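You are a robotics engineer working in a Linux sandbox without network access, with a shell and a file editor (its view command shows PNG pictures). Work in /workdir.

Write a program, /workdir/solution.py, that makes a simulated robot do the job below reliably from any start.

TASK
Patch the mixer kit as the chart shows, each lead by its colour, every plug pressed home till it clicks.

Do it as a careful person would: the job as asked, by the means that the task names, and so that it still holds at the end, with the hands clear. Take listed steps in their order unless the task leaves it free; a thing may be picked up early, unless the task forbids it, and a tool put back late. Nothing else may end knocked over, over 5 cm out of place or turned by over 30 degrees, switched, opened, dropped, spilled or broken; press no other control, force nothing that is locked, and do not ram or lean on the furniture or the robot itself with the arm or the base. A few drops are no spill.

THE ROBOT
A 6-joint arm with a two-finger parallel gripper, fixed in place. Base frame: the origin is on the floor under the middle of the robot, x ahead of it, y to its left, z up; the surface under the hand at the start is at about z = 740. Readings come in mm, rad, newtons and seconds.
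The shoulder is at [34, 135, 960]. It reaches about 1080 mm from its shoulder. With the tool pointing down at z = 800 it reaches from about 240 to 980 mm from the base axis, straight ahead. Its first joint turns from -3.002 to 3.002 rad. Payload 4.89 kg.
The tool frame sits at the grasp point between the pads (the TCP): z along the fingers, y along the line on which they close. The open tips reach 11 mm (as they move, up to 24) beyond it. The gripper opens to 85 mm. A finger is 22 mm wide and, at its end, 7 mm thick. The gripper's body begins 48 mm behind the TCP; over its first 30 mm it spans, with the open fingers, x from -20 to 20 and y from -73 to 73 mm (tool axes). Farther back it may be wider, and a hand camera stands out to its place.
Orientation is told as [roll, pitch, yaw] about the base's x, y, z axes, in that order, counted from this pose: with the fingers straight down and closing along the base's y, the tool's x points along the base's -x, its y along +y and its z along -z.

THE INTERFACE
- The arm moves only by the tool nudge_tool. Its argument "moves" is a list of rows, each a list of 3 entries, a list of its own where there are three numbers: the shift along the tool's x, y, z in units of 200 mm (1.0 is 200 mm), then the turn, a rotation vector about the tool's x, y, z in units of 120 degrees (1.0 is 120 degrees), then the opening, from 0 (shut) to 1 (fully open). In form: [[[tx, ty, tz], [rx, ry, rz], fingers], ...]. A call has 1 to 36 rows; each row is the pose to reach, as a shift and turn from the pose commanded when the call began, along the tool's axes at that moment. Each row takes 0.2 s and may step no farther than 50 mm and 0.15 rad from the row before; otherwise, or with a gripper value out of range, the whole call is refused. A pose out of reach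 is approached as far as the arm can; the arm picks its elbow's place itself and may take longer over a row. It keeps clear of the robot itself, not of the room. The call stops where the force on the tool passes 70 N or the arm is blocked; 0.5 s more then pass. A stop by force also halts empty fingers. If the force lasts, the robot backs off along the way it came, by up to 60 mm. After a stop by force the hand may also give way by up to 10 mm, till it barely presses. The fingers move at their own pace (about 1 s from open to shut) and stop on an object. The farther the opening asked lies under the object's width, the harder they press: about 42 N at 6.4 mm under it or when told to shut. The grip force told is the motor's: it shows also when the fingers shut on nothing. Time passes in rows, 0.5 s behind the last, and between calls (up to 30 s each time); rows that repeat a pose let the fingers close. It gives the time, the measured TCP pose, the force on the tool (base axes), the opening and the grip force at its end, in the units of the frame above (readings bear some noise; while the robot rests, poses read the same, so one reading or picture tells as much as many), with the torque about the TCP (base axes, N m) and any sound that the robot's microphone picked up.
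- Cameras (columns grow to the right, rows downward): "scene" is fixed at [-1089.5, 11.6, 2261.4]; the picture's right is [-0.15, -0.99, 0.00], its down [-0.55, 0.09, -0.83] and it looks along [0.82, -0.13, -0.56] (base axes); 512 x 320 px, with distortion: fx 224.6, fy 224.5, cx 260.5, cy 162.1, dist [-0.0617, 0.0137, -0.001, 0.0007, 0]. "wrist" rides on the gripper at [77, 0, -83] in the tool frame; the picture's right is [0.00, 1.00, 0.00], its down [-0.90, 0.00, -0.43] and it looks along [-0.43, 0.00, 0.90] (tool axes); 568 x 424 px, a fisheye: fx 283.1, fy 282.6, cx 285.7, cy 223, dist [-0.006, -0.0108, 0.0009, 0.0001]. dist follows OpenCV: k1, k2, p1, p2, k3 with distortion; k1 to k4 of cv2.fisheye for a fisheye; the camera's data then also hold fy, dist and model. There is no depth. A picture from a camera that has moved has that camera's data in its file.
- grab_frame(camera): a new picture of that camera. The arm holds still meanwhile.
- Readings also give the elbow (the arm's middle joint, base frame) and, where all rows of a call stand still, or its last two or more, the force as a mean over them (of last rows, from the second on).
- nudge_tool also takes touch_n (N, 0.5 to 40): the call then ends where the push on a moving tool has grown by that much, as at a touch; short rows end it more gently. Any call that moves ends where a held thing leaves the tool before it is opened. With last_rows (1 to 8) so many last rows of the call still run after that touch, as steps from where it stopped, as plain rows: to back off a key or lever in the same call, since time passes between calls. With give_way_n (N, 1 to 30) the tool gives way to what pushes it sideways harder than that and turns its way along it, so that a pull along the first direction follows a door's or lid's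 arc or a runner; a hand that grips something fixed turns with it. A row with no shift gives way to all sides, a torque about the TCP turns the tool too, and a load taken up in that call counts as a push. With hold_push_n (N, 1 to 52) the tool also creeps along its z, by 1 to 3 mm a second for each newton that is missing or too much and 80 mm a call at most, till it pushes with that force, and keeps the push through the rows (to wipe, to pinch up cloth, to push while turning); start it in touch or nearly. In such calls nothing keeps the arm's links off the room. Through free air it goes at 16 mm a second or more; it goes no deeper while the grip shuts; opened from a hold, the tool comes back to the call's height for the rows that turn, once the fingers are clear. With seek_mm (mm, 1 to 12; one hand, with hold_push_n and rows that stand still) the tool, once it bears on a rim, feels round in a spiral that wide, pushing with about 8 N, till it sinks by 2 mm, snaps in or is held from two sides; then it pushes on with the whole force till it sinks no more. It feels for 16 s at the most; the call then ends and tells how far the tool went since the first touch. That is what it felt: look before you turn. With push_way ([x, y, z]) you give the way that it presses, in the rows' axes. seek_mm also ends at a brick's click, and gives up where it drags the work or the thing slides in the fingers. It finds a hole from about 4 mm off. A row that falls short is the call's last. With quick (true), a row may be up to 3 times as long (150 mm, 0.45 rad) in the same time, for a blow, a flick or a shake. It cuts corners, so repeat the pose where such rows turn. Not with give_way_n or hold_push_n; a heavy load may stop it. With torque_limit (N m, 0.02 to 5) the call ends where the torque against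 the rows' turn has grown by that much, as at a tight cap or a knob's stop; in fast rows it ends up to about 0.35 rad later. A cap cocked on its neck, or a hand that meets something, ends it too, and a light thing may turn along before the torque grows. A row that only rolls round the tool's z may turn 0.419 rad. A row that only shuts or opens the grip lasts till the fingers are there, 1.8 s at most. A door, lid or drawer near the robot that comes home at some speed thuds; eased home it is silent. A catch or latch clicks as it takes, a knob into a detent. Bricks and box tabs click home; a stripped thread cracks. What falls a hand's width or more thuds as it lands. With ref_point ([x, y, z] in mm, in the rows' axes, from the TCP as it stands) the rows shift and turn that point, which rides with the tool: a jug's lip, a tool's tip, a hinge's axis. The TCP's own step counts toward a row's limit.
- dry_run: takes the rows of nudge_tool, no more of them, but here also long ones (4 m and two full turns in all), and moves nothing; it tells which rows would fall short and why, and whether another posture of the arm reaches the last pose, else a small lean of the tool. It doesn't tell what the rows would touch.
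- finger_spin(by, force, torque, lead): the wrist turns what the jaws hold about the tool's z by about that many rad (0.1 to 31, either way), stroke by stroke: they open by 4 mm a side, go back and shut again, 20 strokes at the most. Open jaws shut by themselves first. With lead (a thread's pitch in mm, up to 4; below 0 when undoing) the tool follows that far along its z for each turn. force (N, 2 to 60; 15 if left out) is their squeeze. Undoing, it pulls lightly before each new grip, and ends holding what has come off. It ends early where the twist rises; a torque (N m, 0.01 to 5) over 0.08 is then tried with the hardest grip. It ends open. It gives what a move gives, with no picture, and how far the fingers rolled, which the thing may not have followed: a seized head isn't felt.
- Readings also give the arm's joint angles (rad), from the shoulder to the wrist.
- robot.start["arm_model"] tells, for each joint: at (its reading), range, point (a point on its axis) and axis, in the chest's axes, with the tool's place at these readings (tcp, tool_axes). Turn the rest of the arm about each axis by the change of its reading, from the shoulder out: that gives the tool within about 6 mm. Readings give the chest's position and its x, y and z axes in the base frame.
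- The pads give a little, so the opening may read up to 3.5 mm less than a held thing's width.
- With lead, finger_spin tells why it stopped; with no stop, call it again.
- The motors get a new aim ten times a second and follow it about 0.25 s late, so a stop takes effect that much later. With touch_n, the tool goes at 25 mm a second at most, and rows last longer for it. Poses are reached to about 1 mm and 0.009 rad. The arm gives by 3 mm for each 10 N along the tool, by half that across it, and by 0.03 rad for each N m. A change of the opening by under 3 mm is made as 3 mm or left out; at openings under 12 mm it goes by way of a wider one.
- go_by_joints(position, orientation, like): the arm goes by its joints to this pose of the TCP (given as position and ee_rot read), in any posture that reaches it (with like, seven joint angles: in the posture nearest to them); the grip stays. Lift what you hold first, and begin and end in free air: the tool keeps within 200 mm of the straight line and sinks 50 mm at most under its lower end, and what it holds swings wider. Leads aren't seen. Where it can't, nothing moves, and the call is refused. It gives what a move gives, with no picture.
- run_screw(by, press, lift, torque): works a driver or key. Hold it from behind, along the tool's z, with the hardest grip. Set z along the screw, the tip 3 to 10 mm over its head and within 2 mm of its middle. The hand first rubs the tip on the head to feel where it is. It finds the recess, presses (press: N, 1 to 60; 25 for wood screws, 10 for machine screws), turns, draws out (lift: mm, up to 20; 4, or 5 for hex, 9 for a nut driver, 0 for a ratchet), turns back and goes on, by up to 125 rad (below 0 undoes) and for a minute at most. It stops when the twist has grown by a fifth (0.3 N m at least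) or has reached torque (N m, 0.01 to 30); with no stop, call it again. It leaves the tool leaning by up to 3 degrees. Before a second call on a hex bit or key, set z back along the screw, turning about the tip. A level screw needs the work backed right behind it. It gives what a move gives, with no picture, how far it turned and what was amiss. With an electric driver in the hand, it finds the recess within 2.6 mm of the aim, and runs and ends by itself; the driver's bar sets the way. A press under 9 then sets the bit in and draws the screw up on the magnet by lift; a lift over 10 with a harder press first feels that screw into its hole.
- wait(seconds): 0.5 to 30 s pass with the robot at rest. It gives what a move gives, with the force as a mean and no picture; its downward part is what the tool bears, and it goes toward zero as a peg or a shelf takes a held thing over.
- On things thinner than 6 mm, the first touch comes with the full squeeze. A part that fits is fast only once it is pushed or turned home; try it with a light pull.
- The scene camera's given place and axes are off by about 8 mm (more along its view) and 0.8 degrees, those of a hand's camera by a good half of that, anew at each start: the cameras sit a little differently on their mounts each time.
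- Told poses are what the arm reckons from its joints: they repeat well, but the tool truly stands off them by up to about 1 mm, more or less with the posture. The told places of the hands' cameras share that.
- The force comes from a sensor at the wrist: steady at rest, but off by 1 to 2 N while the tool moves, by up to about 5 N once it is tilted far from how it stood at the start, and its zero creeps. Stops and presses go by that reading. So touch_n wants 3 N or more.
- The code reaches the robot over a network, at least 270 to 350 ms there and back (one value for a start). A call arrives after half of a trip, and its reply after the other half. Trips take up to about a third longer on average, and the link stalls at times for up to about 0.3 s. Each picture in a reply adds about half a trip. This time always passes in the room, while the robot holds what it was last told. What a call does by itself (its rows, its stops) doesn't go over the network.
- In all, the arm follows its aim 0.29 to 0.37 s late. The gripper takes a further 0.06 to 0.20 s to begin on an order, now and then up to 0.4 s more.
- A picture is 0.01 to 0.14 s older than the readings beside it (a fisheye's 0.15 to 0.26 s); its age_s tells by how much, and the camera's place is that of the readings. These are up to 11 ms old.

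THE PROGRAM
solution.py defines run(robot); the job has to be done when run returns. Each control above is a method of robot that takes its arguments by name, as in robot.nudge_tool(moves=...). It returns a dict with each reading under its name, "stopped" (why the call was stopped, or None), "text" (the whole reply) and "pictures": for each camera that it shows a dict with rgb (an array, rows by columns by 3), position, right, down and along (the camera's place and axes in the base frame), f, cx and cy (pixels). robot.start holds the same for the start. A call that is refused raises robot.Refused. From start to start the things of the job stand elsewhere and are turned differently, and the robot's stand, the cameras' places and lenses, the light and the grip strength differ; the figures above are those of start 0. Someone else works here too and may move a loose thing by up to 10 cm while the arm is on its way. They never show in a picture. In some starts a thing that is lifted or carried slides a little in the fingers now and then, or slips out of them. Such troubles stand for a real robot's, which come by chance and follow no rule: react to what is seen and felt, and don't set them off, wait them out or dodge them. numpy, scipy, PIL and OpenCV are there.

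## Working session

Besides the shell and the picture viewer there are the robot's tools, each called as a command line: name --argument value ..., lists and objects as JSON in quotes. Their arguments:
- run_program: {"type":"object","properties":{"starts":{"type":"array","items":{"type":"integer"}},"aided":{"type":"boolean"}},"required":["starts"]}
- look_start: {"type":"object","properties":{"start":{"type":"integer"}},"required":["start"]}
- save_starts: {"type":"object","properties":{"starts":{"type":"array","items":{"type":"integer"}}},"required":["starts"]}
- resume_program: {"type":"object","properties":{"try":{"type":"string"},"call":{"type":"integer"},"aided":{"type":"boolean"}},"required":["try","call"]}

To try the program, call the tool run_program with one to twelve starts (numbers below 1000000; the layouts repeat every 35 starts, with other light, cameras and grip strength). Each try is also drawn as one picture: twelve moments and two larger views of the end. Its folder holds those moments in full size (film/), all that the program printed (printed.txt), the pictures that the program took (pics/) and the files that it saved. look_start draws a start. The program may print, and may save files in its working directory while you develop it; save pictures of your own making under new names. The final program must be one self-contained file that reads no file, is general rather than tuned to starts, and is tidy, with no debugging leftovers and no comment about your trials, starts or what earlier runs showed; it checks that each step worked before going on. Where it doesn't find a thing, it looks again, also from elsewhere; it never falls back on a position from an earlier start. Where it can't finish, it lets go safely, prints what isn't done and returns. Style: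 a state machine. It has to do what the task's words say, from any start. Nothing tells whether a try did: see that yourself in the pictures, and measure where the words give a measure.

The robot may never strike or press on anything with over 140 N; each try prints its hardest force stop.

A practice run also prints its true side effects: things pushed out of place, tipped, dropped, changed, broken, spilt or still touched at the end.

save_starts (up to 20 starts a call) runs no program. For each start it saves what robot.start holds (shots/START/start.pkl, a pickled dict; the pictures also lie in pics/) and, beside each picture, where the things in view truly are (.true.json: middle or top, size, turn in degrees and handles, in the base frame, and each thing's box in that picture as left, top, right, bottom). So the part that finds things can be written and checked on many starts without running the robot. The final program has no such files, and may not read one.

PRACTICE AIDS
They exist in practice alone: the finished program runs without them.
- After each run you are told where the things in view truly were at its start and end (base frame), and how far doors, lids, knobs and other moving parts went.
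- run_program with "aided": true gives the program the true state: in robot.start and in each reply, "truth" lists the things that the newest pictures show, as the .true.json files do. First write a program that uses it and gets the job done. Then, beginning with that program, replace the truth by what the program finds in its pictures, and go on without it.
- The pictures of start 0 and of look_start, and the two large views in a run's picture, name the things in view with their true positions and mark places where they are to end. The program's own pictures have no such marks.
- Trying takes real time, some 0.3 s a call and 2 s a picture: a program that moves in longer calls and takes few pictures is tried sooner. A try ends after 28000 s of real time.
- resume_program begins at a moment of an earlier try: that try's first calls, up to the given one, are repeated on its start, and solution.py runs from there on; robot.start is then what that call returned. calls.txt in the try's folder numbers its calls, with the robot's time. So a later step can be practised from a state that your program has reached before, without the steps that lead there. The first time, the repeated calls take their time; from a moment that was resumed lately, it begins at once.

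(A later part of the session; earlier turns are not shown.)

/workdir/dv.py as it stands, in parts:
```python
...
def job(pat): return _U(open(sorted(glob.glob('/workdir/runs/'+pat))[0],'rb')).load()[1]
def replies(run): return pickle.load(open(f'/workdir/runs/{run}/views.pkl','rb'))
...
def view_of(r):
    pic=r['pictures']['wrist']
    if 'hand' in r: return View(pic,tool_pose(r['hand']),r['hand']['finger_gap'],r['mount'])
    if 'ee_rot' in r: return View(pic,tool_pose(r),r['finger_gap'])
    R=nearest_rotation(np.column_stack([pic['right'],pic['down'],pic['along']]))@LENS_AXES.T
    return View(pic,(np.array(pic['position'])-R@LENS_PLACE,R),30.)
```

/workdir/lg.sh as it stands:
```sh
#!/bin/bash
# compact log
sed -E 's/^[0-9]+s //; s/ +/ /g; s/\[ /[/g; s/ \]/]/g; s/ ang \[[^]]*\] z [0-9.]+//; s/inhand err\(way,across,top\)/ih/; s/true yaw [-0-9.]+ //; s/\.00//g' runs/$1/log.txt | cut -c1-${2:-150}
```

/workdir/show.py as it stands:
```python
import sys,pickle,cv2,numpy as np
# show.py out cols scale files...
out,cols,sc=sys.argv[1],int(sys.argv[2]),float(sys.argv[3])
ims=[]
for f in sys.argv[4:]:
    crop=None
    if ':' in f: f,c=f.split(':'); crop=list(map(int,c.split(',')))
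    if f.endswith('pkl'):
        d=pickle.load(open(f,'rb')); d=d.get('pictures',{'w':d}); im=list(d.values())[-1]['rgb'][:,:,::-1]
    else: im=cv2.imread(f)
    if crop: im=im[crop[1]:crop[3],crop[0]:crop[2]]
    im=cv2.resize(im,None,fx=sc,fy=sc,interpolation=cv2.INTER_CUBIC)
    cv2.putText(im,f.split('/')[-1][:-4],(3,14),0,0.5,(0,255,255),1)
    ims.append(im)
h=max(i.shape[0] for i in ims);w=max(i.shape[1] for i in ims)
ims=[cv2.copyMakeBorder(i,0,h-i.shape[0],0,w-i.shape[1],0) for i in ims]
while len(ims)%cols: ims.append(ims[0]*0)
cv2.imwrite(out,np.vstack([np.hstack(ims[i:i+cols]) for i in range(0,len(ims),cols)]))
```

```bash
cd /workdir && ./lg.sh 020_start0 140 | grep -vE 'push|mouth True|^#[0-9]+ c[0-9]+ grasp 60 3' | head -150
```

```text
#6 c12 kit [416.2 495.7 739.3 5.5] 0.25 36 base [56.8 -644.8 0.7]
#9 c18 ===== green ROUTER
#10 c20 search [-170. 110.] [] []
#11 c22 search [500. 110.] [[473. 1.] [455. 41.]] [1.71 25.40]
#13 c26 rolls [[0.94 -1] [0.86 -40] [0.87 39] [0.94 89]]
#13 c26 measured 0.94 2 -154.93 88.93 | err [-0.2 -0.2 0.3] tilt 90
#13 c26 grasp 45 29 False
#14 c30 gripped 14.80 41.70 | err [-0.6 0.8 0.2] tilt 90
#14 c30 tow [426.3 -290.1 6.5] 167.68 52
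#14 c32 hover -90 15.10 [-0.1 -2.8 -0.7] None
#15 c34 aim [0.1 0.] -2.46 0.73 | ih [0.1 0.5 -1.7] tilt 0
#15 c36 enter 3.79 [1.6 -1.8 -0.5]
#16 c43 released False [0.4 -2. 2.8] stopped in row 3: the force on the tool changed by as much as was asked; the commanded pose now lies on
#16 c43 ===== green NETWORK
#17 c45 search [421.9 -276.8] [[409. -97.]] [24.92]
#19 c49 rolls [[0.89 6] [0.79 -40] [0.79 39] [0.97 91]]
#19 c49 measured 0.97 2 -63.32 90.81 | err [-0. -1.3 0.6] tilt 73
#19 c49 grasp 60 29 False
#20 c53 gripped 12.90 42.40 | err [0.3 -1.2 0.5] tilt 73
#20 c54 hover 0 13.20 [-1.7 -0.2 -0.8] None
#21 c56 aim [-0.5 -0.1] 1.09 0.80 | ih [-0.6 -0.1 0.4] tilt 1
#21 c58 enter 4.98 [-1.4 -2.5 3.4]
#22 c64 released False [-1.5 -1.4 -1.3] None 226.82
#22 c64 ===== black ENCODER
#23 c66 search [474. 197.] [[478. 153.] [473. 197.]] [25.82 25.96]
#25 c70 rolls [[0.97 3] [0.90 -36] [0.90 18] [0.65 84]]
#25 c70 measured 0.97 2 -173.42 2.81 | err [-0.5 -0.4 -1.3] tilt 90
#25 c70 grasp 15 36 True
#26 c74 gripped 19.90 41.80 | err [-0.9 -0.2 -0.7] tilt 90
#26 c76 let go 19.90 stopped in row 4: the force on the tool changed by as much as was asked; the commanded pose now lies on the row's line,
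#27 c80 laid
#27 c80 ===== black ENCODER
#28 c82 search [266.8 -129.2] [[261. -129.] [274. -106.]] [2.29 0.95]
#30 c86 rolls [[0.77 -5] [0.64 -32] [0.66 22] [0.61 98]]
#30 c86 measured 0.77 2 169.01 -4.65 | err [-0.2 0.3 -1.] tilt 90
#31 c89 TOUCHED [0. 0.5 10.5] [-2.8 -1.3 -0.5]
#31 c89 let go 32.80 stopped in row 4: the force on the tool changed by as much as was asked; the commanded pose now lies on the row's line,
#32 c93 laid
#32 c93 ===== black ENCODER
#33 c95 search [260.8 -129.2] [[261. -129.] [274. -106.]] [2.29 0.95]
#35 c99 rolls [[0.82 -3] [0.68 -34] [0.68 21] [0.65 98]]
#35 c99 measured 0.82 2 168.82 -2.64 | err [-0.2 0.4 -0.8] tilt 90
#36 c102 TOUCHED [-0.1 -0. 10.5] [-2.6 -1.9 -0.2]
#36 c102 let go 32.80 stopped in row 4: the force on the tool changed by as much as was asked; the commanded pose now lies on the row's line
#37 c106 laid
#37 c106 ===== black ENCODER
#38 c108 search [260.8 -129.2] [[275. -107.] [261. -130.]] [0.83 2.27]
#40 c112 rolls [[0.75 -14] [0.64 -32] [0.65 22] [0.66 95]]
#40 c112 measured 0.75 2 168.35 -13.55 | err [-0.4 0.5 -1.5] tilt 90
#40 c112 grasp 30 32 True
#41 c115 TOUCHED [-0.7 -0.5 9.2] [-1.5 -1.8 -0.1]
#41 c115 let go 32.80 stopped in row 4: the force on the tool changed by as much as was asked; the commanded pose now lies on the row's line
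#42 c119 laid
#42 c119 ===== black ENCODER
#43 c121 search [274.8 -107.2] [[259. -131.] [275. -107.]] [1.16 0.56]
#45 c125 rolls [[0.86 -1] [0.75 -34] [0.81 8] [0.64 96]]
#45 c125 measured 0.86 2 168.89 -1.40 | err [-0.4 0.3 -1.4] tilt 90
#46 c128 TOUCHED [0.1 -0.3 10.] [-3.3 -2.1 -0.4]
#46 c128 let go 32.80 stopped in row 3: the force on the tool changed by as much as was asked; the commanded pose now lies on the row's line
#47 c132 laid
#47 c132 ===== black ENCODER
#48 c134 search [258.8 -131.2] [[258. -132.] [274. -107.]] [1.01 0.56]
#50 c138 rolls [[0.94 -3] [0.80 -34] [0.86 0] [0.75 98]]
#50 c138 measured 0.94 2 168.90 -3.06 | err [-0.3 0.4 -1.7] tilt 90
#51 c142 gripped 19.90 41.80 | err [-0.3 0.2 -0.7] tilt 90
#51 c142 tow [340.3 -290.1 6.] 167.68 49
#51 c144 hover -90 19.90 [-0.4 -2.2 0.5] None
#52 c146 aim [0.9 0.1] 9.68 0.85 | ih [0.6 0.2 -0.3] tilt 12
#52 c148 enter 1.53 [1.5 -2.5 -0.3]
#53 c154 released False [0. -2.9 -0.8] None 223.12
#53 c154 ===== black PROGRAM
#54 c156 search [335.9 -276.8] [[310. -131.]] [24.66]
#56 c160 rolls [[0.76 -14] [0.73 -15] [0.73 14] [0.62 88]]
#56 c160 measured 0.76 2 -101.68 -14.01 | err [1.7 0.4 -0.8] tilt 64
#57 c164 gripped 21.30 41.40 | err [2.2 0.6 -0.5] tilt 64
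#57 c165 hover -90 19.90 [-0.3 -2.7 -0.1] None
#58 c167 aim [-1.1 -0.1] 12.55 0.82 | ih [-2.6 0.8 1.] tilt 10
#58 c168 WITHDRAW 19.90 [-0.5 -1.7 -0.6]
#58 c168 PUT BACK True
#58 c170 let go 19.90 stopped in row 5: the force on the tool changed by as much as was asked; the commanded pose now lies on the row's line
#59 c174 laid
#59 c174 ===== black PROGRAM
#60 c176 search [422.4 -174.6] [[396. -98.]] [2.18]
#62 c180 rolls [[0.69 -12] [0.88 -58] [0.65 -12] [0.90 113]]
#62 c180 measured 0.90 2 -104.30 113.19 | err [0.3 -1.5 0.6] tilt 83
#62 c180 grasp 50 24 False
#63 c183 TOUCHED [-0.5 0.5 6.1] [-1.1 0.3 0.1]
#63 c183 let go 23.50 stopped in row 4: the force on the tool changed by as much as was asked; the commanded pose now lies on the row's line
#64 c187 laid
#64 c187 ===== black PROGRAM
#65 c189 search [396.4 -97.6] [[399. -99.]] [1.85]
#67 c193 rolls [[0.76 -46] [0.70 -46] [0.70 -46] [0.93 103]]
#67 c193 measured 0.93 2 -104.02 103.28 | err [0.3 -0.9 1.] tilt 85
#67 c193 grasp 55 22 False
#68 c196 TOUCHED [-0.8 -0.3 6.5] [-1.6 1.1 0.4]
#68 c196 let go 21.60 stopped in row 4: the force on the tool changed by as much as was asked; the commanded pose now lies on the row's line
#69 c200 laid
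#69 c200 ===== black PROGRAM
#69 c200 UNPLUG ENCODER
#69 c204 pulled 19.90 [-1.4 -1.8 -0.7] None pop
#69 c204 tow [406. -277.1 6.] 179.68 52
#69 c206 hover -90 19.90 [-0.9 -1.8 -0.3] None
#70 c208 aim [0.2 0.1] 4.30 0.86 | ih [-0.2 0. 0.4] tilt 5
#70 c210 enter 2.17 [-0.2 -2.1 0.3]
#71 c216 released False [-0.6 -1.5 -0.7] None 227.52
#71 c216 ===== black PROGRAM
#72 c218 search [399. -265.] [] []
#73 c220 search [450. -110.] [[325. -110.]] [24.74]
#75 c224 rolls [[0.90 -12] [0.87 -10] [0.84 9] [0.70 90]]
#75 c224 measured 0.90 2 -100.73 -12.30 | err [1.7 -0.3 -1.] tilt 56
#76 c228 gripped 20.40 41.80 | err [1.2 -0.4 -1.] tilt 56
#76 c229 hover -90 19.90 [-1.4 -1.7 0.3] None
#77 c231 aim [-0.2 -0.1] 6.82 0.72 | ih [-1. 0. 0.3] tilt 4
#77 c233 enter -0.04 [1.2 -2.3 -0.2]
#77 c233 MISSED 1
#78 c236 aim [-1.5 0.] -2.86 0.79 | ih [-0.7 0.4 0.4] tilt 2
#78 c238 enter 0.80 [1. -2.1 0.1]
#78 c239 SEEK 1.18 [0.4 0.1 -1.2] None
#78 c239 MISSED 2
#79 c242 aim [-0.6 0.1] 5.73 0.73 | ih [-1.1 0.2 -0.] tilt 11
#79 c244 enter 2.21 [1.1 -2. 1.]
#80 c250 released False [-1.2 -2.8 0.7] stopped in row 3: the force on the tool changed by as much as was asked; the commanded pose now lies
#80 c250 ===== yellow CAMERA B
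#81 c252 search [-142.4 149.1] [[-143. 150.] [-155. 192.]] [1.31 1.49]
#83 c256 rolls [[0.99 0]]
#83 c256 measured 0.99 2 15.88 -0.02 | err [0.1 -0.1 -1.4] tilt 90
#84 c260 gripped 14.30 41.80 | err [0.5 -0.3 -0.7] tilt 90
#84 c260 tow [292.1 -252.8 7.] -170.32 59
#84 c262 hover -180 14 [0.4 -1.3 -0.1] None
#85 c264 aim [-0.2 0.] 0.69 0.73 | ih [-1.2 -0.3 0.3] tilt 1
#85 c266 enter 3.81 [0.6 -0.4 -2.4]
#86 c272 released False [0.3 -0.9 -0.3] None 227.32
#86 c272 ===== yellow IN 3
#87 c274 search [283.1 -242.1] [] []
#88 c276 search [160. -120.] [[197. -74.] [170. 115.]] [24.71]
#90 c280 rolls [[1.02 0]]
#90 c280 measured 1.02 2 -76.80 0.03 | err [0.3 -0.6 -0.5] tilt 53
#91 c284 gripped 14.30 41.20 | err [0.4 -0.6 -0.5] tilt 53
#91 c285 hover -180 14.30 [0.3 -0.7 -0.1] None
#92 c287 aim [0. 0.1] 1.78 0.77 | ih [-0.9 -0.1 0.1] tilt 1
#92 c287 mouth False [0. 0. 0.]
#92 c289 enter 3.57 [0.4 0.1 -1.1]
#93 c295 released False [0.2 -0.6 0.5] stopped in row 3: the force on the tool changed by as much as was asked; the commanded pose now lies 
#93 c295 ===== red CAMERA A
#94 c297 search [-152.7 41.1] [[-184. 99.] [-150. 41.]] [1.02 0.74]
#96 c301 rolls [[1 0]]
#96 c301 measured 1 2 19.48 -0.01 | err [-0.6 -0.6 -1.6] tilt 89
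#97 c305 gripped 14 41.50 | err [0.1 -0.6 -1.7] tilt 89
#97 c305 tow [212.1 -252.8 7.] -170.32 61
#97 c307 hover -180 14 [0.1 -0.3 -0.3] None
```

View /workdir/runs/020_start0/film.png

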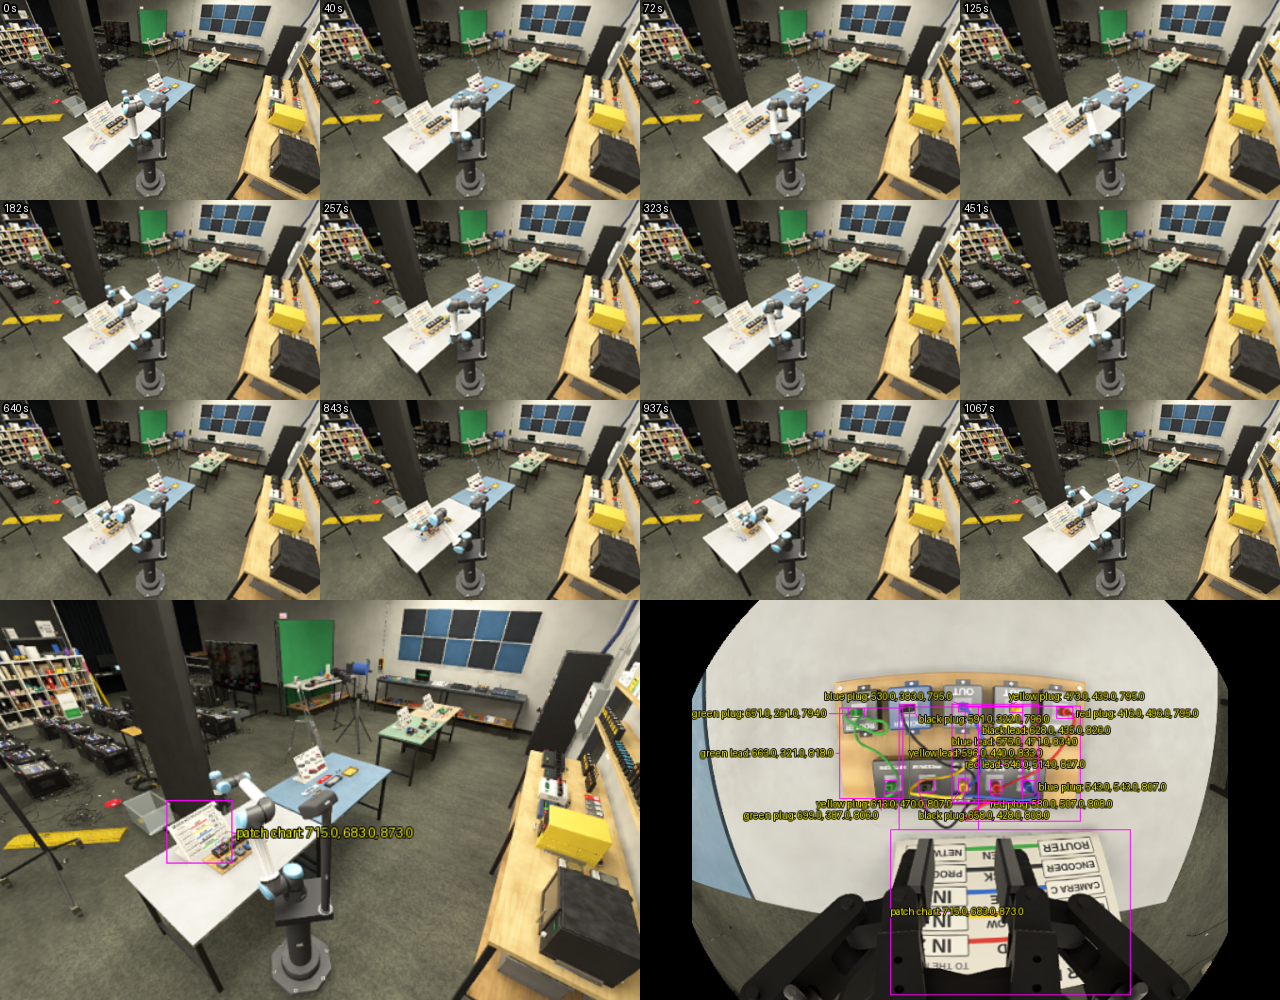

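```bash
cd /workdir && ./lg.sh 020_start0 120 | tail -n +195 | grep -E 'search|measured|tow|TOUCH|MISS|WITH|UNPL|SWEEP|NOT|=====' | cut -d' ' -f3-; echo; ./lg.sh 020_start30 120 | grep -E 'search|measured|tow|TOUCH|MISS|WITH|UNPL|SWEEP|NOT|=====|aim|let go|MOVED' | cut -d' ' -f3-; ls runs/020_start30/snap* | wc -l; python show.py v/a.png 4 0.8 runs/020_start30/snap*.png
```

```text
===== red CAMERA A
search [-30.8 -130.] [[47. -208.] [-14. -136.]] [1.08 0.72]
measured 0.97 2 -17.73 -0.01 | err [-0.9 -0.6 -1.2] tilt 95
tow [270.3 -189.3 7.] -155.32 50
===== red IN 2
search [258.9 -181.3] [[118. -74.] [69. -18.]] []
search [160. -120.] [[123. -76.]] []
search [450. -110.] [] []
search [160. 110.] [[124. -84.]] [24.66]
measured 1 2 -54.75 -0.01 | err [0.4 -0.6 -0.7] tilt 58
SWEEP 1
SWEEP 2
===== blue CAMERA C
search [-167.8 -19.] [[-163. -27.] [-138. -25.]] [24.93 2.69]
measured 1.01 2 -76.33 -0.01 | err [-0.3 -0.5 0.2] tilt 90
TOUCHED [-0.1 -0.1 4.5] [-1. 0. -0.4]
tow [372.1 -252.8 7.] -170.32 62
===== blue IN 1
search [363.1 -242.1] [] []
search [450. -110.] [[291. -80.] [201. 95.] [173. 94.]] [24.81]
measured 1.02 2 -46.42 -0.02 | err [0.3 -1. 0.2] tilt 59

===== green ROUTER
search [-170. 110.] [] []
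search [500. 110.] [[512. 17.] [502. -22.]] [0.85 0.81]
measured 0.96 2 -172.94 2.82 | err [-1.1 -0.8 0.4] tilt 90
tow [426.3 -290.1 6.5] 167.68 51
aim [-0.3 -0.1] -1.43 0.71 | ih [0.5 0. -0.2] tilt 0
MISSED 1
aim [-0.3 -0.1] -1.43 0.83 | ih [1.1 0.1 -0.1] tilt 1
===== green NETWORK
search [421.9 -276.8] [[412. -100.]] [24.60]
measured 0.90 2 -58.23 -8.54 | err [-0.3 -0.2 1.3] tilt 72
aim [-10. 0.] 0.40 0.80 | ih [-7.8 -0.5 -2.1] tilt 4
MISSED 1
aim [-10. 0.] 0.40 0.81 | ih [-8.2 -0.6 -2.3] tilt 3
WITHDRAW 12.80 [8.3 -19.9 -49.2]
let go 12.80 None
===== green NETWORK
search [288.4 122.8] [[273. 169.]] []
search [160. 110.] [[298. 173.]] []
search [500. 110.] [[263. -12.] [249. 37.] [262. 20.] [291. 84.] [231. 165.]] []
search [160. -120.] [] []
NOT FOUND | [331. -1. 54.] t1
UNPLUG ROUTER
tow [492. -277.1 6.5] 179.68 52
aim [-1.5 0.] 2.52 0.70 | ih [-1.4 -0. 2.8] tilt 1
===== green NETWORK
search [485. -265.] [] []
search [450. -110.] [[427. -11.] [276. 14.]] [1.04]
measured 0.96 2 -132.36 -2.73 | err [-1.3 0. 1.] tilt 90
TOUCHED [-0.5 -0.1 1.9] [3.7 -0.6 1.2]
aim [-1.2 -0.1] -7.91 0.75 | ih [-0.1 -0.4 -1.5] tilt 5
===== black ENCODER
search [444. 66.] [[491. 34.] [443. 60.]] [1.64 1.44]
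measured 1 2 67.66 -0.32 | err [-0.2 0. -0.6] tilt 90
tow [340.3 -290.1 6.] 127.57 62
aim [-0.4 -0.3] -2.12 0.84 | ih [1. -0.2 0.2] tilt 1
===== black PROGRAM
search [335.9 -276.8] [[382. -188.]] [2.19]
measured 0.84 2 -60.62 10.45 | err [-1.2 0.8 -0.2] tilt 90
aim [0. -0.1] -1.09 0.73 | ih [1.6 -0.3 0.4] tilt 0
MISSED 1
aim [0.2 -0.1] -0.34 0.72 | ih [1.3 -0.3 0.5] tilt 1
===== yellow CAMERA B
search [-141.4 205.9] [[-158. 165.] [-141. 206.]] [1.39 1.80]
measured 0.90 2 -24.18 -0.01 | err [-1. 1. -0.4] tilt 90
tow [292.1 -252.8 7.] 149.57 61
aim [-0.1 -0.1] -0.34 0.75 | ih [1.5 0.8 -0.2] tilt 0
===== yellow IN 3
search [283.1 -242.1] [] []
search [160. -120.] [[247. -79.]] [24.44]
measured 0.90 2 -49.37 0.06 | err [0. 0.6 1.] tilt 67
aim [-0.2 -0.1] -0.34 0.82 | ih [0.5 0.5 -1.1] tilt 1
===== red CAMERA A
search [-136.4 43.9] [[-138. 87.] [-136. 43.]] [0.78 0.67]
measured 1 2 3.05 -0.01 | err [-0.3 0.7 1.] tilt 90
tow [212.1 -252.8 7.] 149.57 64
aim [0.1 0.] 0 0.78 | ih [1.2 0.4 -0.3] tilt 0
===== red IN 2
search [203.1 -242.1] [[39. -92.]] [24.35]
measured 0.97 2 -99.77 -0.01 | err [-1.4 0.1 0.9] tilt 62
aim [-0.3 -0.1] -0.34 0.79 | ih [1.2 0.3 -1.4] tilt 1
===== blue CAMERA C
search [-144.4 -8.1] [[-144. -52.] [-144. -8.]] [1.48 1.46]
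measured 0.95 2 -0.32 -0.01 | err [-0.8 0.8 -0.2] tilt 90
tow [372.1 -252.8 7.] 149.57 79
aim [0. 0.1] 3.21 0.79 | ih [0.3 -0.2 0.7] tilt 4
===== blue IN 1
search [363.1 -242.1] [] []
search [450. -110.] [[293. -65.]] []
search [160. -120.] [[302. -66.] [189. 158.] [144. 122.] [132. 89.]] []
search [500. 110.] [[294. -74.]] []
NOT FOUND | [297. -67. 17.] t58 [159. -1. 55.] t1
UNPLUG CAMERA C
tow [293.1 -285.5 7.] 134.57 64
aim [0.1 0.1] 2.52 0.79 | ih [0.6 -0.3 0.3] tilt 4
===== blue IN 1
search [287.2 -272.8] [[246. -39.]] []
search [160. -120.] [[253. -65.] [256. -41.] [181. 158.] [133. 90.] [142. 123.]] []
search [450. -110.] [[245. -65.] [192. 92.]] []
search [160. 110.] [[250. -72.]] []
NOT FOUND | [250. -65. 18.] t53 [159. -1. 55.] t1
UNPLUG CAMERA C
tow [430.3 -189.3 7.] -155.32 46
aim [-0.1 0.1] 2.86 0.81 | ih [0.4 0.2 1.] tilt 1
===== blue IN 1
search [418.9 -181.3] [[267. -59.]] []
search [450. -110.] [[265. -64.]] []
search [160. -120.] [[279. -65.] [133. 94.] [150. 119.]] []
search [500. 110.] [[267. -73.]] []
NOT FOUND | [273. -65. 23.] t35 [159. -1. 55.] t0
UNPLUG CAMERA C
tow [-52.1 -252.8 7.] 30.43 62
aim [0.5 0.1] 0.69 0.80 | ih [1.4 -0. 1.] tilt 1
===== blue IN 1
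search [-43.1 -242.1] [] []
search [-130. -110.] [[76. -100.] [107. 90.]] [24.32]
measured 0.96 2 -86.82 0.01 | err [-0.9 0.4 0.7] tilt 69
aim [-0.2 0.] 0.74 0.72 | ih [0.8 0.8 -1.3] tilt 1
15
```

View /workdir/v/a.png

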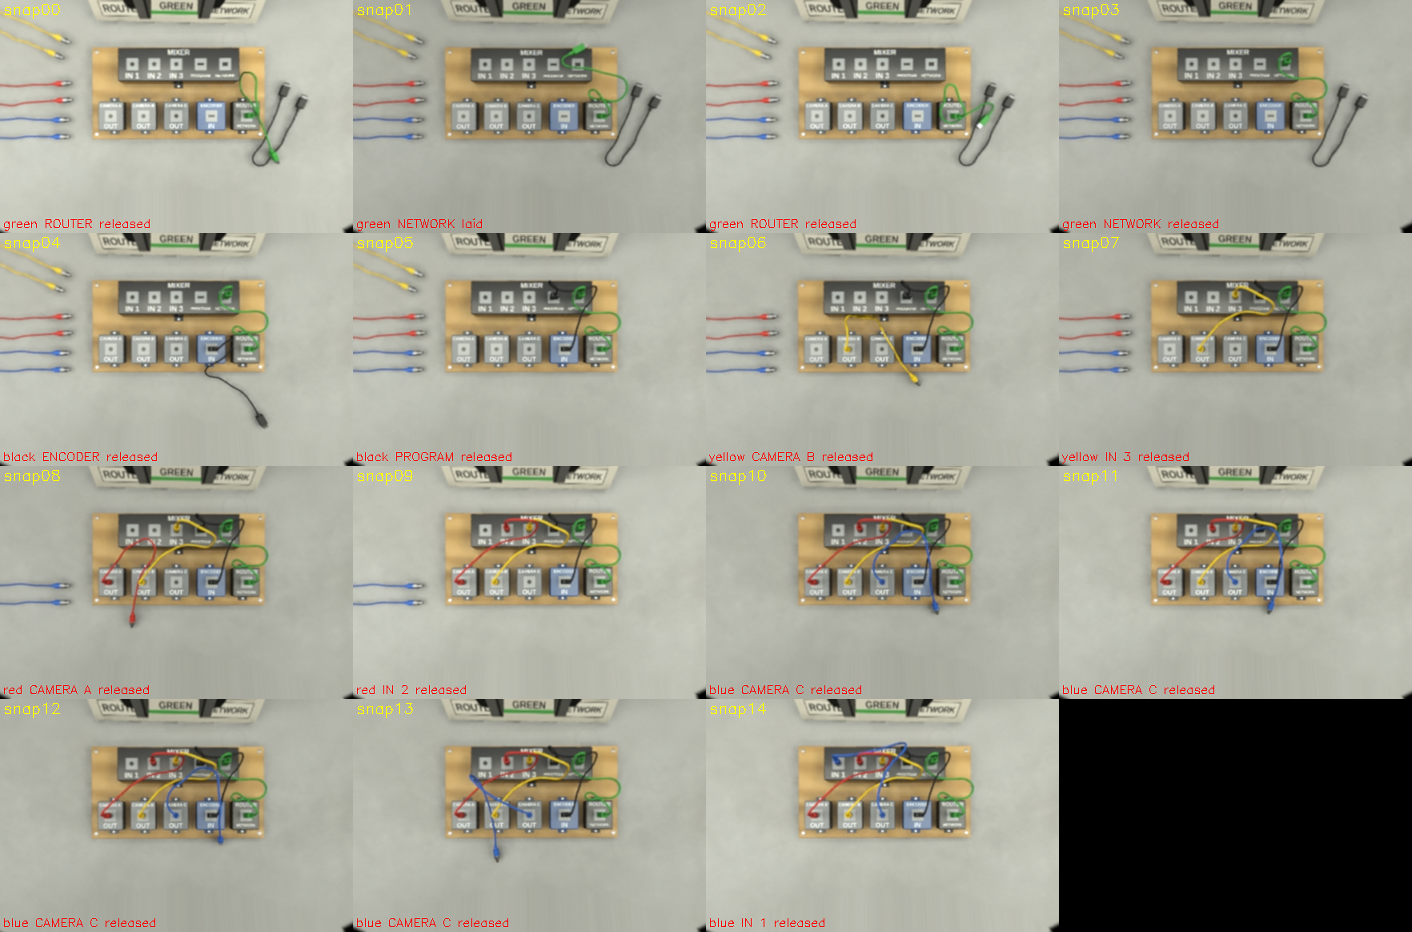

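```bash
cd /workdir && ./lg.sh 020_start30 200 | sed -n '14,34p'; ls runs/020_start30/pics | head -5; ls runs/020_start30/pics | wc -l; cat > vw.py <<'EOF'
from dv import *
# vw.py run scale idx... (1-based as in the log)
R=replies(sys.argv[1]); sc=float(sys.argv[2]); ims=[]
for i in sys.argv[3:]:
    crop=None
    if ':' in i: i,c=i.split(':'); crop=list(map(int,c.split(',')))
    im=np.asarray(R[int(i)-1]['pictures']['wrist']['rgb'])[:,:,::-1]
    if crop: im=im[crop[1]:crop[3],crop[0]:crop[2]]
    im=cv2.resize(im,None,fx=sc,fy=sc,interpolation=cv2.INTER_CUBIC); cv2.putText(im,'#'+i,(3,16),0,0.6,(0,255,255),2); ims.append(im)
h=max(i.shape[0] for i in ims);w=max(i.shape[1] for i in ims)
ims=[cv2.copyMakeBorder(i,0,h-i.shape[0],0,w-i.shape[1],0) for i in ims]
cols=max(1,min(len(ims),1400//w))
while len(ims)%cols: ims.append(ims[0]*0)
cv2.imwrite('v/a.png',np.vstack([np.hstack(ims[i:i+cols]) for i in range(0,len(ims),cols)]))
EOF
python vw.py 020_start30 1 21 22
```

```text
#15 c36 MISSED 1
#16 c39 aim [-0.3 -0.1] -1.43 0.83 | ih [1.1 0.1 -0.1] tilt 1
#16 c39 mouth True [0. 1. -1.1]
#16 c41 enter 1.75 [-2. -0.1 0.7]
#16 c42 push 14 6.02 [-0.4 -1.] [-5.4 -6.2 11.3] None
#16 c43 push 20 11.07 [-0.3 -1.1] [-5.6 -9. 16.6] snap
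#17 c47 released False [-1.1 2.2 1.] None 229.61
#17 c47 ===== green NETWORK
#18 c49 search [421.9 -276.8] [[412. -100.]] [24.60]
#20 c53 rolls [[0.90 -9] [0.75 -37] [0.72 43] [0.87 84]]
#20 c53 measured 0.90 2 -58.23 -8.54 | err [-0.3 -0.2 1.3] tilt 72
#20 c53 grasp 60 31 False
#21 c57 gripped 13.20 38.90 | err [-0.2 -0.2 1.2] tilt 72
#21 c58 hover 0 12.80 [0.9 1.2 0.5] None
#22 c60 aim [-10. 0.] 0.40 0.80 | ih [-7.8 -0.5 -2.1] tilt 4
#22 c60 mouth True [-0.1 -0.3 0.1]
#22 c62 enter 0.62 [0.5 -1. -0.4]
#22 c62 MISSED 1
#23 c65 aim [-10. 0.] 0.40 0.81 | ih [-8.2 -0.6 -2.3] tilt 3
#23 c65 mouth True [-0.7 -0.5 -0.2]
#23 c67 enter 2.45 [2.3 0.4 -1.3]
000_scene.json
000_scene.png
000_wrist.json
000_wrist.png
002_wrist.json
216
```

View /workdir/v/a.png

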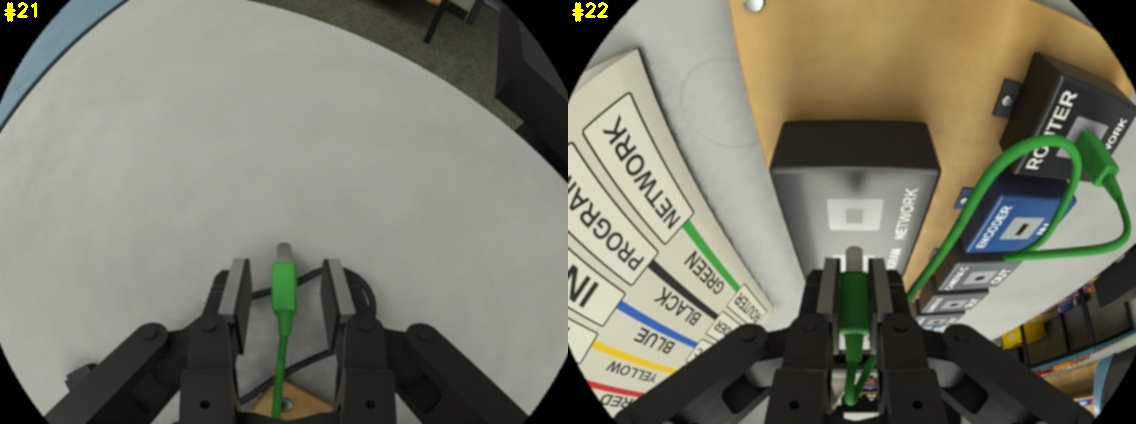

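```bash
cd /workdir && ./lg.sh 020_start30 200 | sed -n '35,50p'; sed -n '66,80p' runs/020_start30/calls.txt | cut -c1-200
```

```text
#23 c68 push 14 6.43 [1.4 -0.4] [5.1 -2.2 11.9] None
#23 c69 push 20 7.47 [1.7 -0.3] [4.9 -4.8 18.8] None
#23 c70 push 26 7.47 [1.6 -0.3] [3.9 -6. 25.1] None
#23 c71 push 26 7.50 [1.6 -0.2] [3.8 -6.3 25.8] None
#23 c72 push 32 7.60 [1.6 -0.2] [2.3 -7.3 33.1] None
#23 c73 push 38 7.60 [1.6 -0.2] [1.4 -8.3 37.3] None
#23 c74 push 44 7.57 [1.6 -0.2] [0.3 -9.3 43.] None
#23 c75 WITHDRAW 12.80 [8.3 -19.9 -49.2]
#23 c75 PUT BACK False
#23 c76 let go 12.80 None
#24 c80 laid
#24 c80 ===== green NETWORK
#25 c82 search [288.4 122.8] [[273. 169.]] []
#26 c84 search [160. 110.] [[298. 173.]] []
#27 c86 search [500. 110.] [[263. -12.] [249. 37.] [262. 20.] [291. 84.] [231. 165.]] []
#28 c88 search [160. -120.] [] []
66 137.9 s nudge_tool
67 140.1 s nudge_tool
68 142.7 s nudge_tool
69 145.2 s nudge_tool
70 147.8 s nudge_tool
71 150.3 s nudge_tool
72 152.8 s nudge_tool
73 155.4 s nudge_tool
74 157.9 s nudge_tool
75 160.5 s nudge_tool
76 162.1 s nudge_tool
77 163.6 s nudge_tool
78 164.9 s nudge_tool
79 169.1 s nudge_tool
80 169.4 s grab_frame
```

```bash
cd /workdir && cat > solution.py <<'EOF'
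import numpy as np
def run(robot):
    print(robot.start["text"][:900])
    r=robot.grab_frame(camera="wrist")
    print([ (t["name"],t["centre"],t["tilt"]) for t in r.get("truth",[]) if "green" in t["name"]])
    r=robot.wait(seconds=1); print(r["text"][:500])
EOF
```

```text
(no output)
```

resume_program --try "020_start30" --call 75 --aided true

```text
start 30: the program crashed; ended at 161 s after 1 calls; force stops 0; side effects: wj green lead b is still touched; picture: runs/021_start30/film.png
truly, at the start (base frame, mm): red lead middle [603.0, 361.0, 743.0]; red plug middle [587.0, 244.0, 747.0], turned -177.0 degrees; red plug middle [631.0, 246.0, 747.0], turned -177.0 degrees; yellow lead middle [774.0, 363.0, 743.0]; yellow plug middle [707.0, 265.0, 747.0], turned 157.0 degrees; yellow plug middle [748.0, 247.0, 747.0], turned 156.0 degrees; blue lead middle [513.0, 368.0, 743.0]; blue plug middle [491.0, 251.0, 747.0], turned 180.0 degrees; blue plug middle [535.0, 251.0, 747.0], turned 180.0 degrees; black lead middle [614.0, -473.0, 744.0]; black plug middle [626.0, -356.0, 746.0], turned -13.0 degrees; black plug middle [661.0, -365.0, 746.0], turned -16.0 degrees; green lead middle [553.0, -518.0, 744.0]; green plug middle [524.0, -396.0, 746.0], turned 7.0 degrees; green plug middle [563.0, -406.0, 747.0], turned 10.0 degrees
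truly, at the end (base frame, mm): red lead middle [603.0, 361.0, 743.0]; yellow lead middle [774.0, 363.0, 743.0]; blue lead middle [513.0, 368.0, 743.0]; green lead middle [604.0, -196.0, 820.0]; green plug middle [545.0, -226.0, 794.0], turned 90.0 degrees; green plug middle [668.0, -169.0, 809.0], turned 90.0 degrees; patch chart middle [889.0, -56.0, 873.0], turned -91.0 degrees
time: 160.5
position: [668.5, -186.4, 820.1]
ee_rot: [0.007, -0.494, 1.572]
wrist_force: [8.3, -19.9, -49.2]
ft_torque: [-1.14, -0.05, -0.09]
finger_gap: 12.8
grasp_force: 38.8
joint angles: [-0.656, 0.646, 0.0, 1.562, 1.887, 1.19, -2.293]
elbow: [266.9, -151.1, 1298.9]
joints allow a turn about the tool's z of: [5.236, -0.698]
chest position: [1.2, -0.5, 960.1]
chest axes: [[1.0, 0.0, -0.0013], [0.0, 1.0, 0.0008], [0.0013, -0.0008, 1.0]]
Traceback (most recent call last):
  File "solution.py", line 5, in run
    print([ (t["name"],t["centre"],t["tilt"]) for t in r.get("truth",[]) if "green" in t["name"]])
                                   ~^^^^^^^^
KeyError: 'tilt'
```

```bash
cd /workdir && ls runs/021_start30/pics | tail; python show.py v/a.png 2 1.2 $(ls runs/021_start30/pics/*wrist.png | tail -1); python - <<'EOF'
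from dv import *
j=job('020_start30/st066*') if glob.glob('runs/020_start30/st066*') else None
print(sorted(glob.glob('runs/020_start30/st0[5-8]*')))
EOF
```

```text
097_wrist.json
097_wrist.png
['runs/020_start30/st053_007_pick_up.pkl', 'runs/020_start30/st057_008_carry.pkl', 'runs/020_start30/st058_009_aim.pkl', 'runs/020_start30/st063_010_aim.pkl', 'runs/020_start30/st075_011_lay_down.pkl', 'runs/020_start30/st080_012_next_plug.pkl']
```

View /workdir/v/a.png

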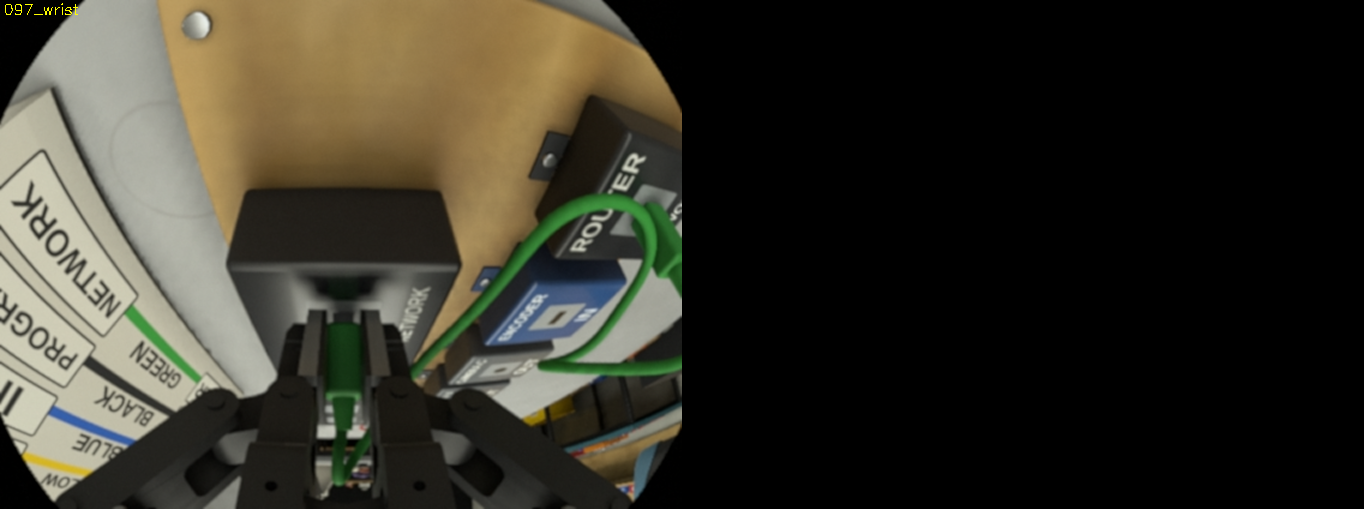

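```bash
cd /workdir && python vw.py 020_start0 1.6 31:150,180,430,424 63:150,180,430,424 68:150,180,430,424 61:150,60,430,304 57:150,180,430,424 58:150,180,430,424
```

```text
(no output)
```

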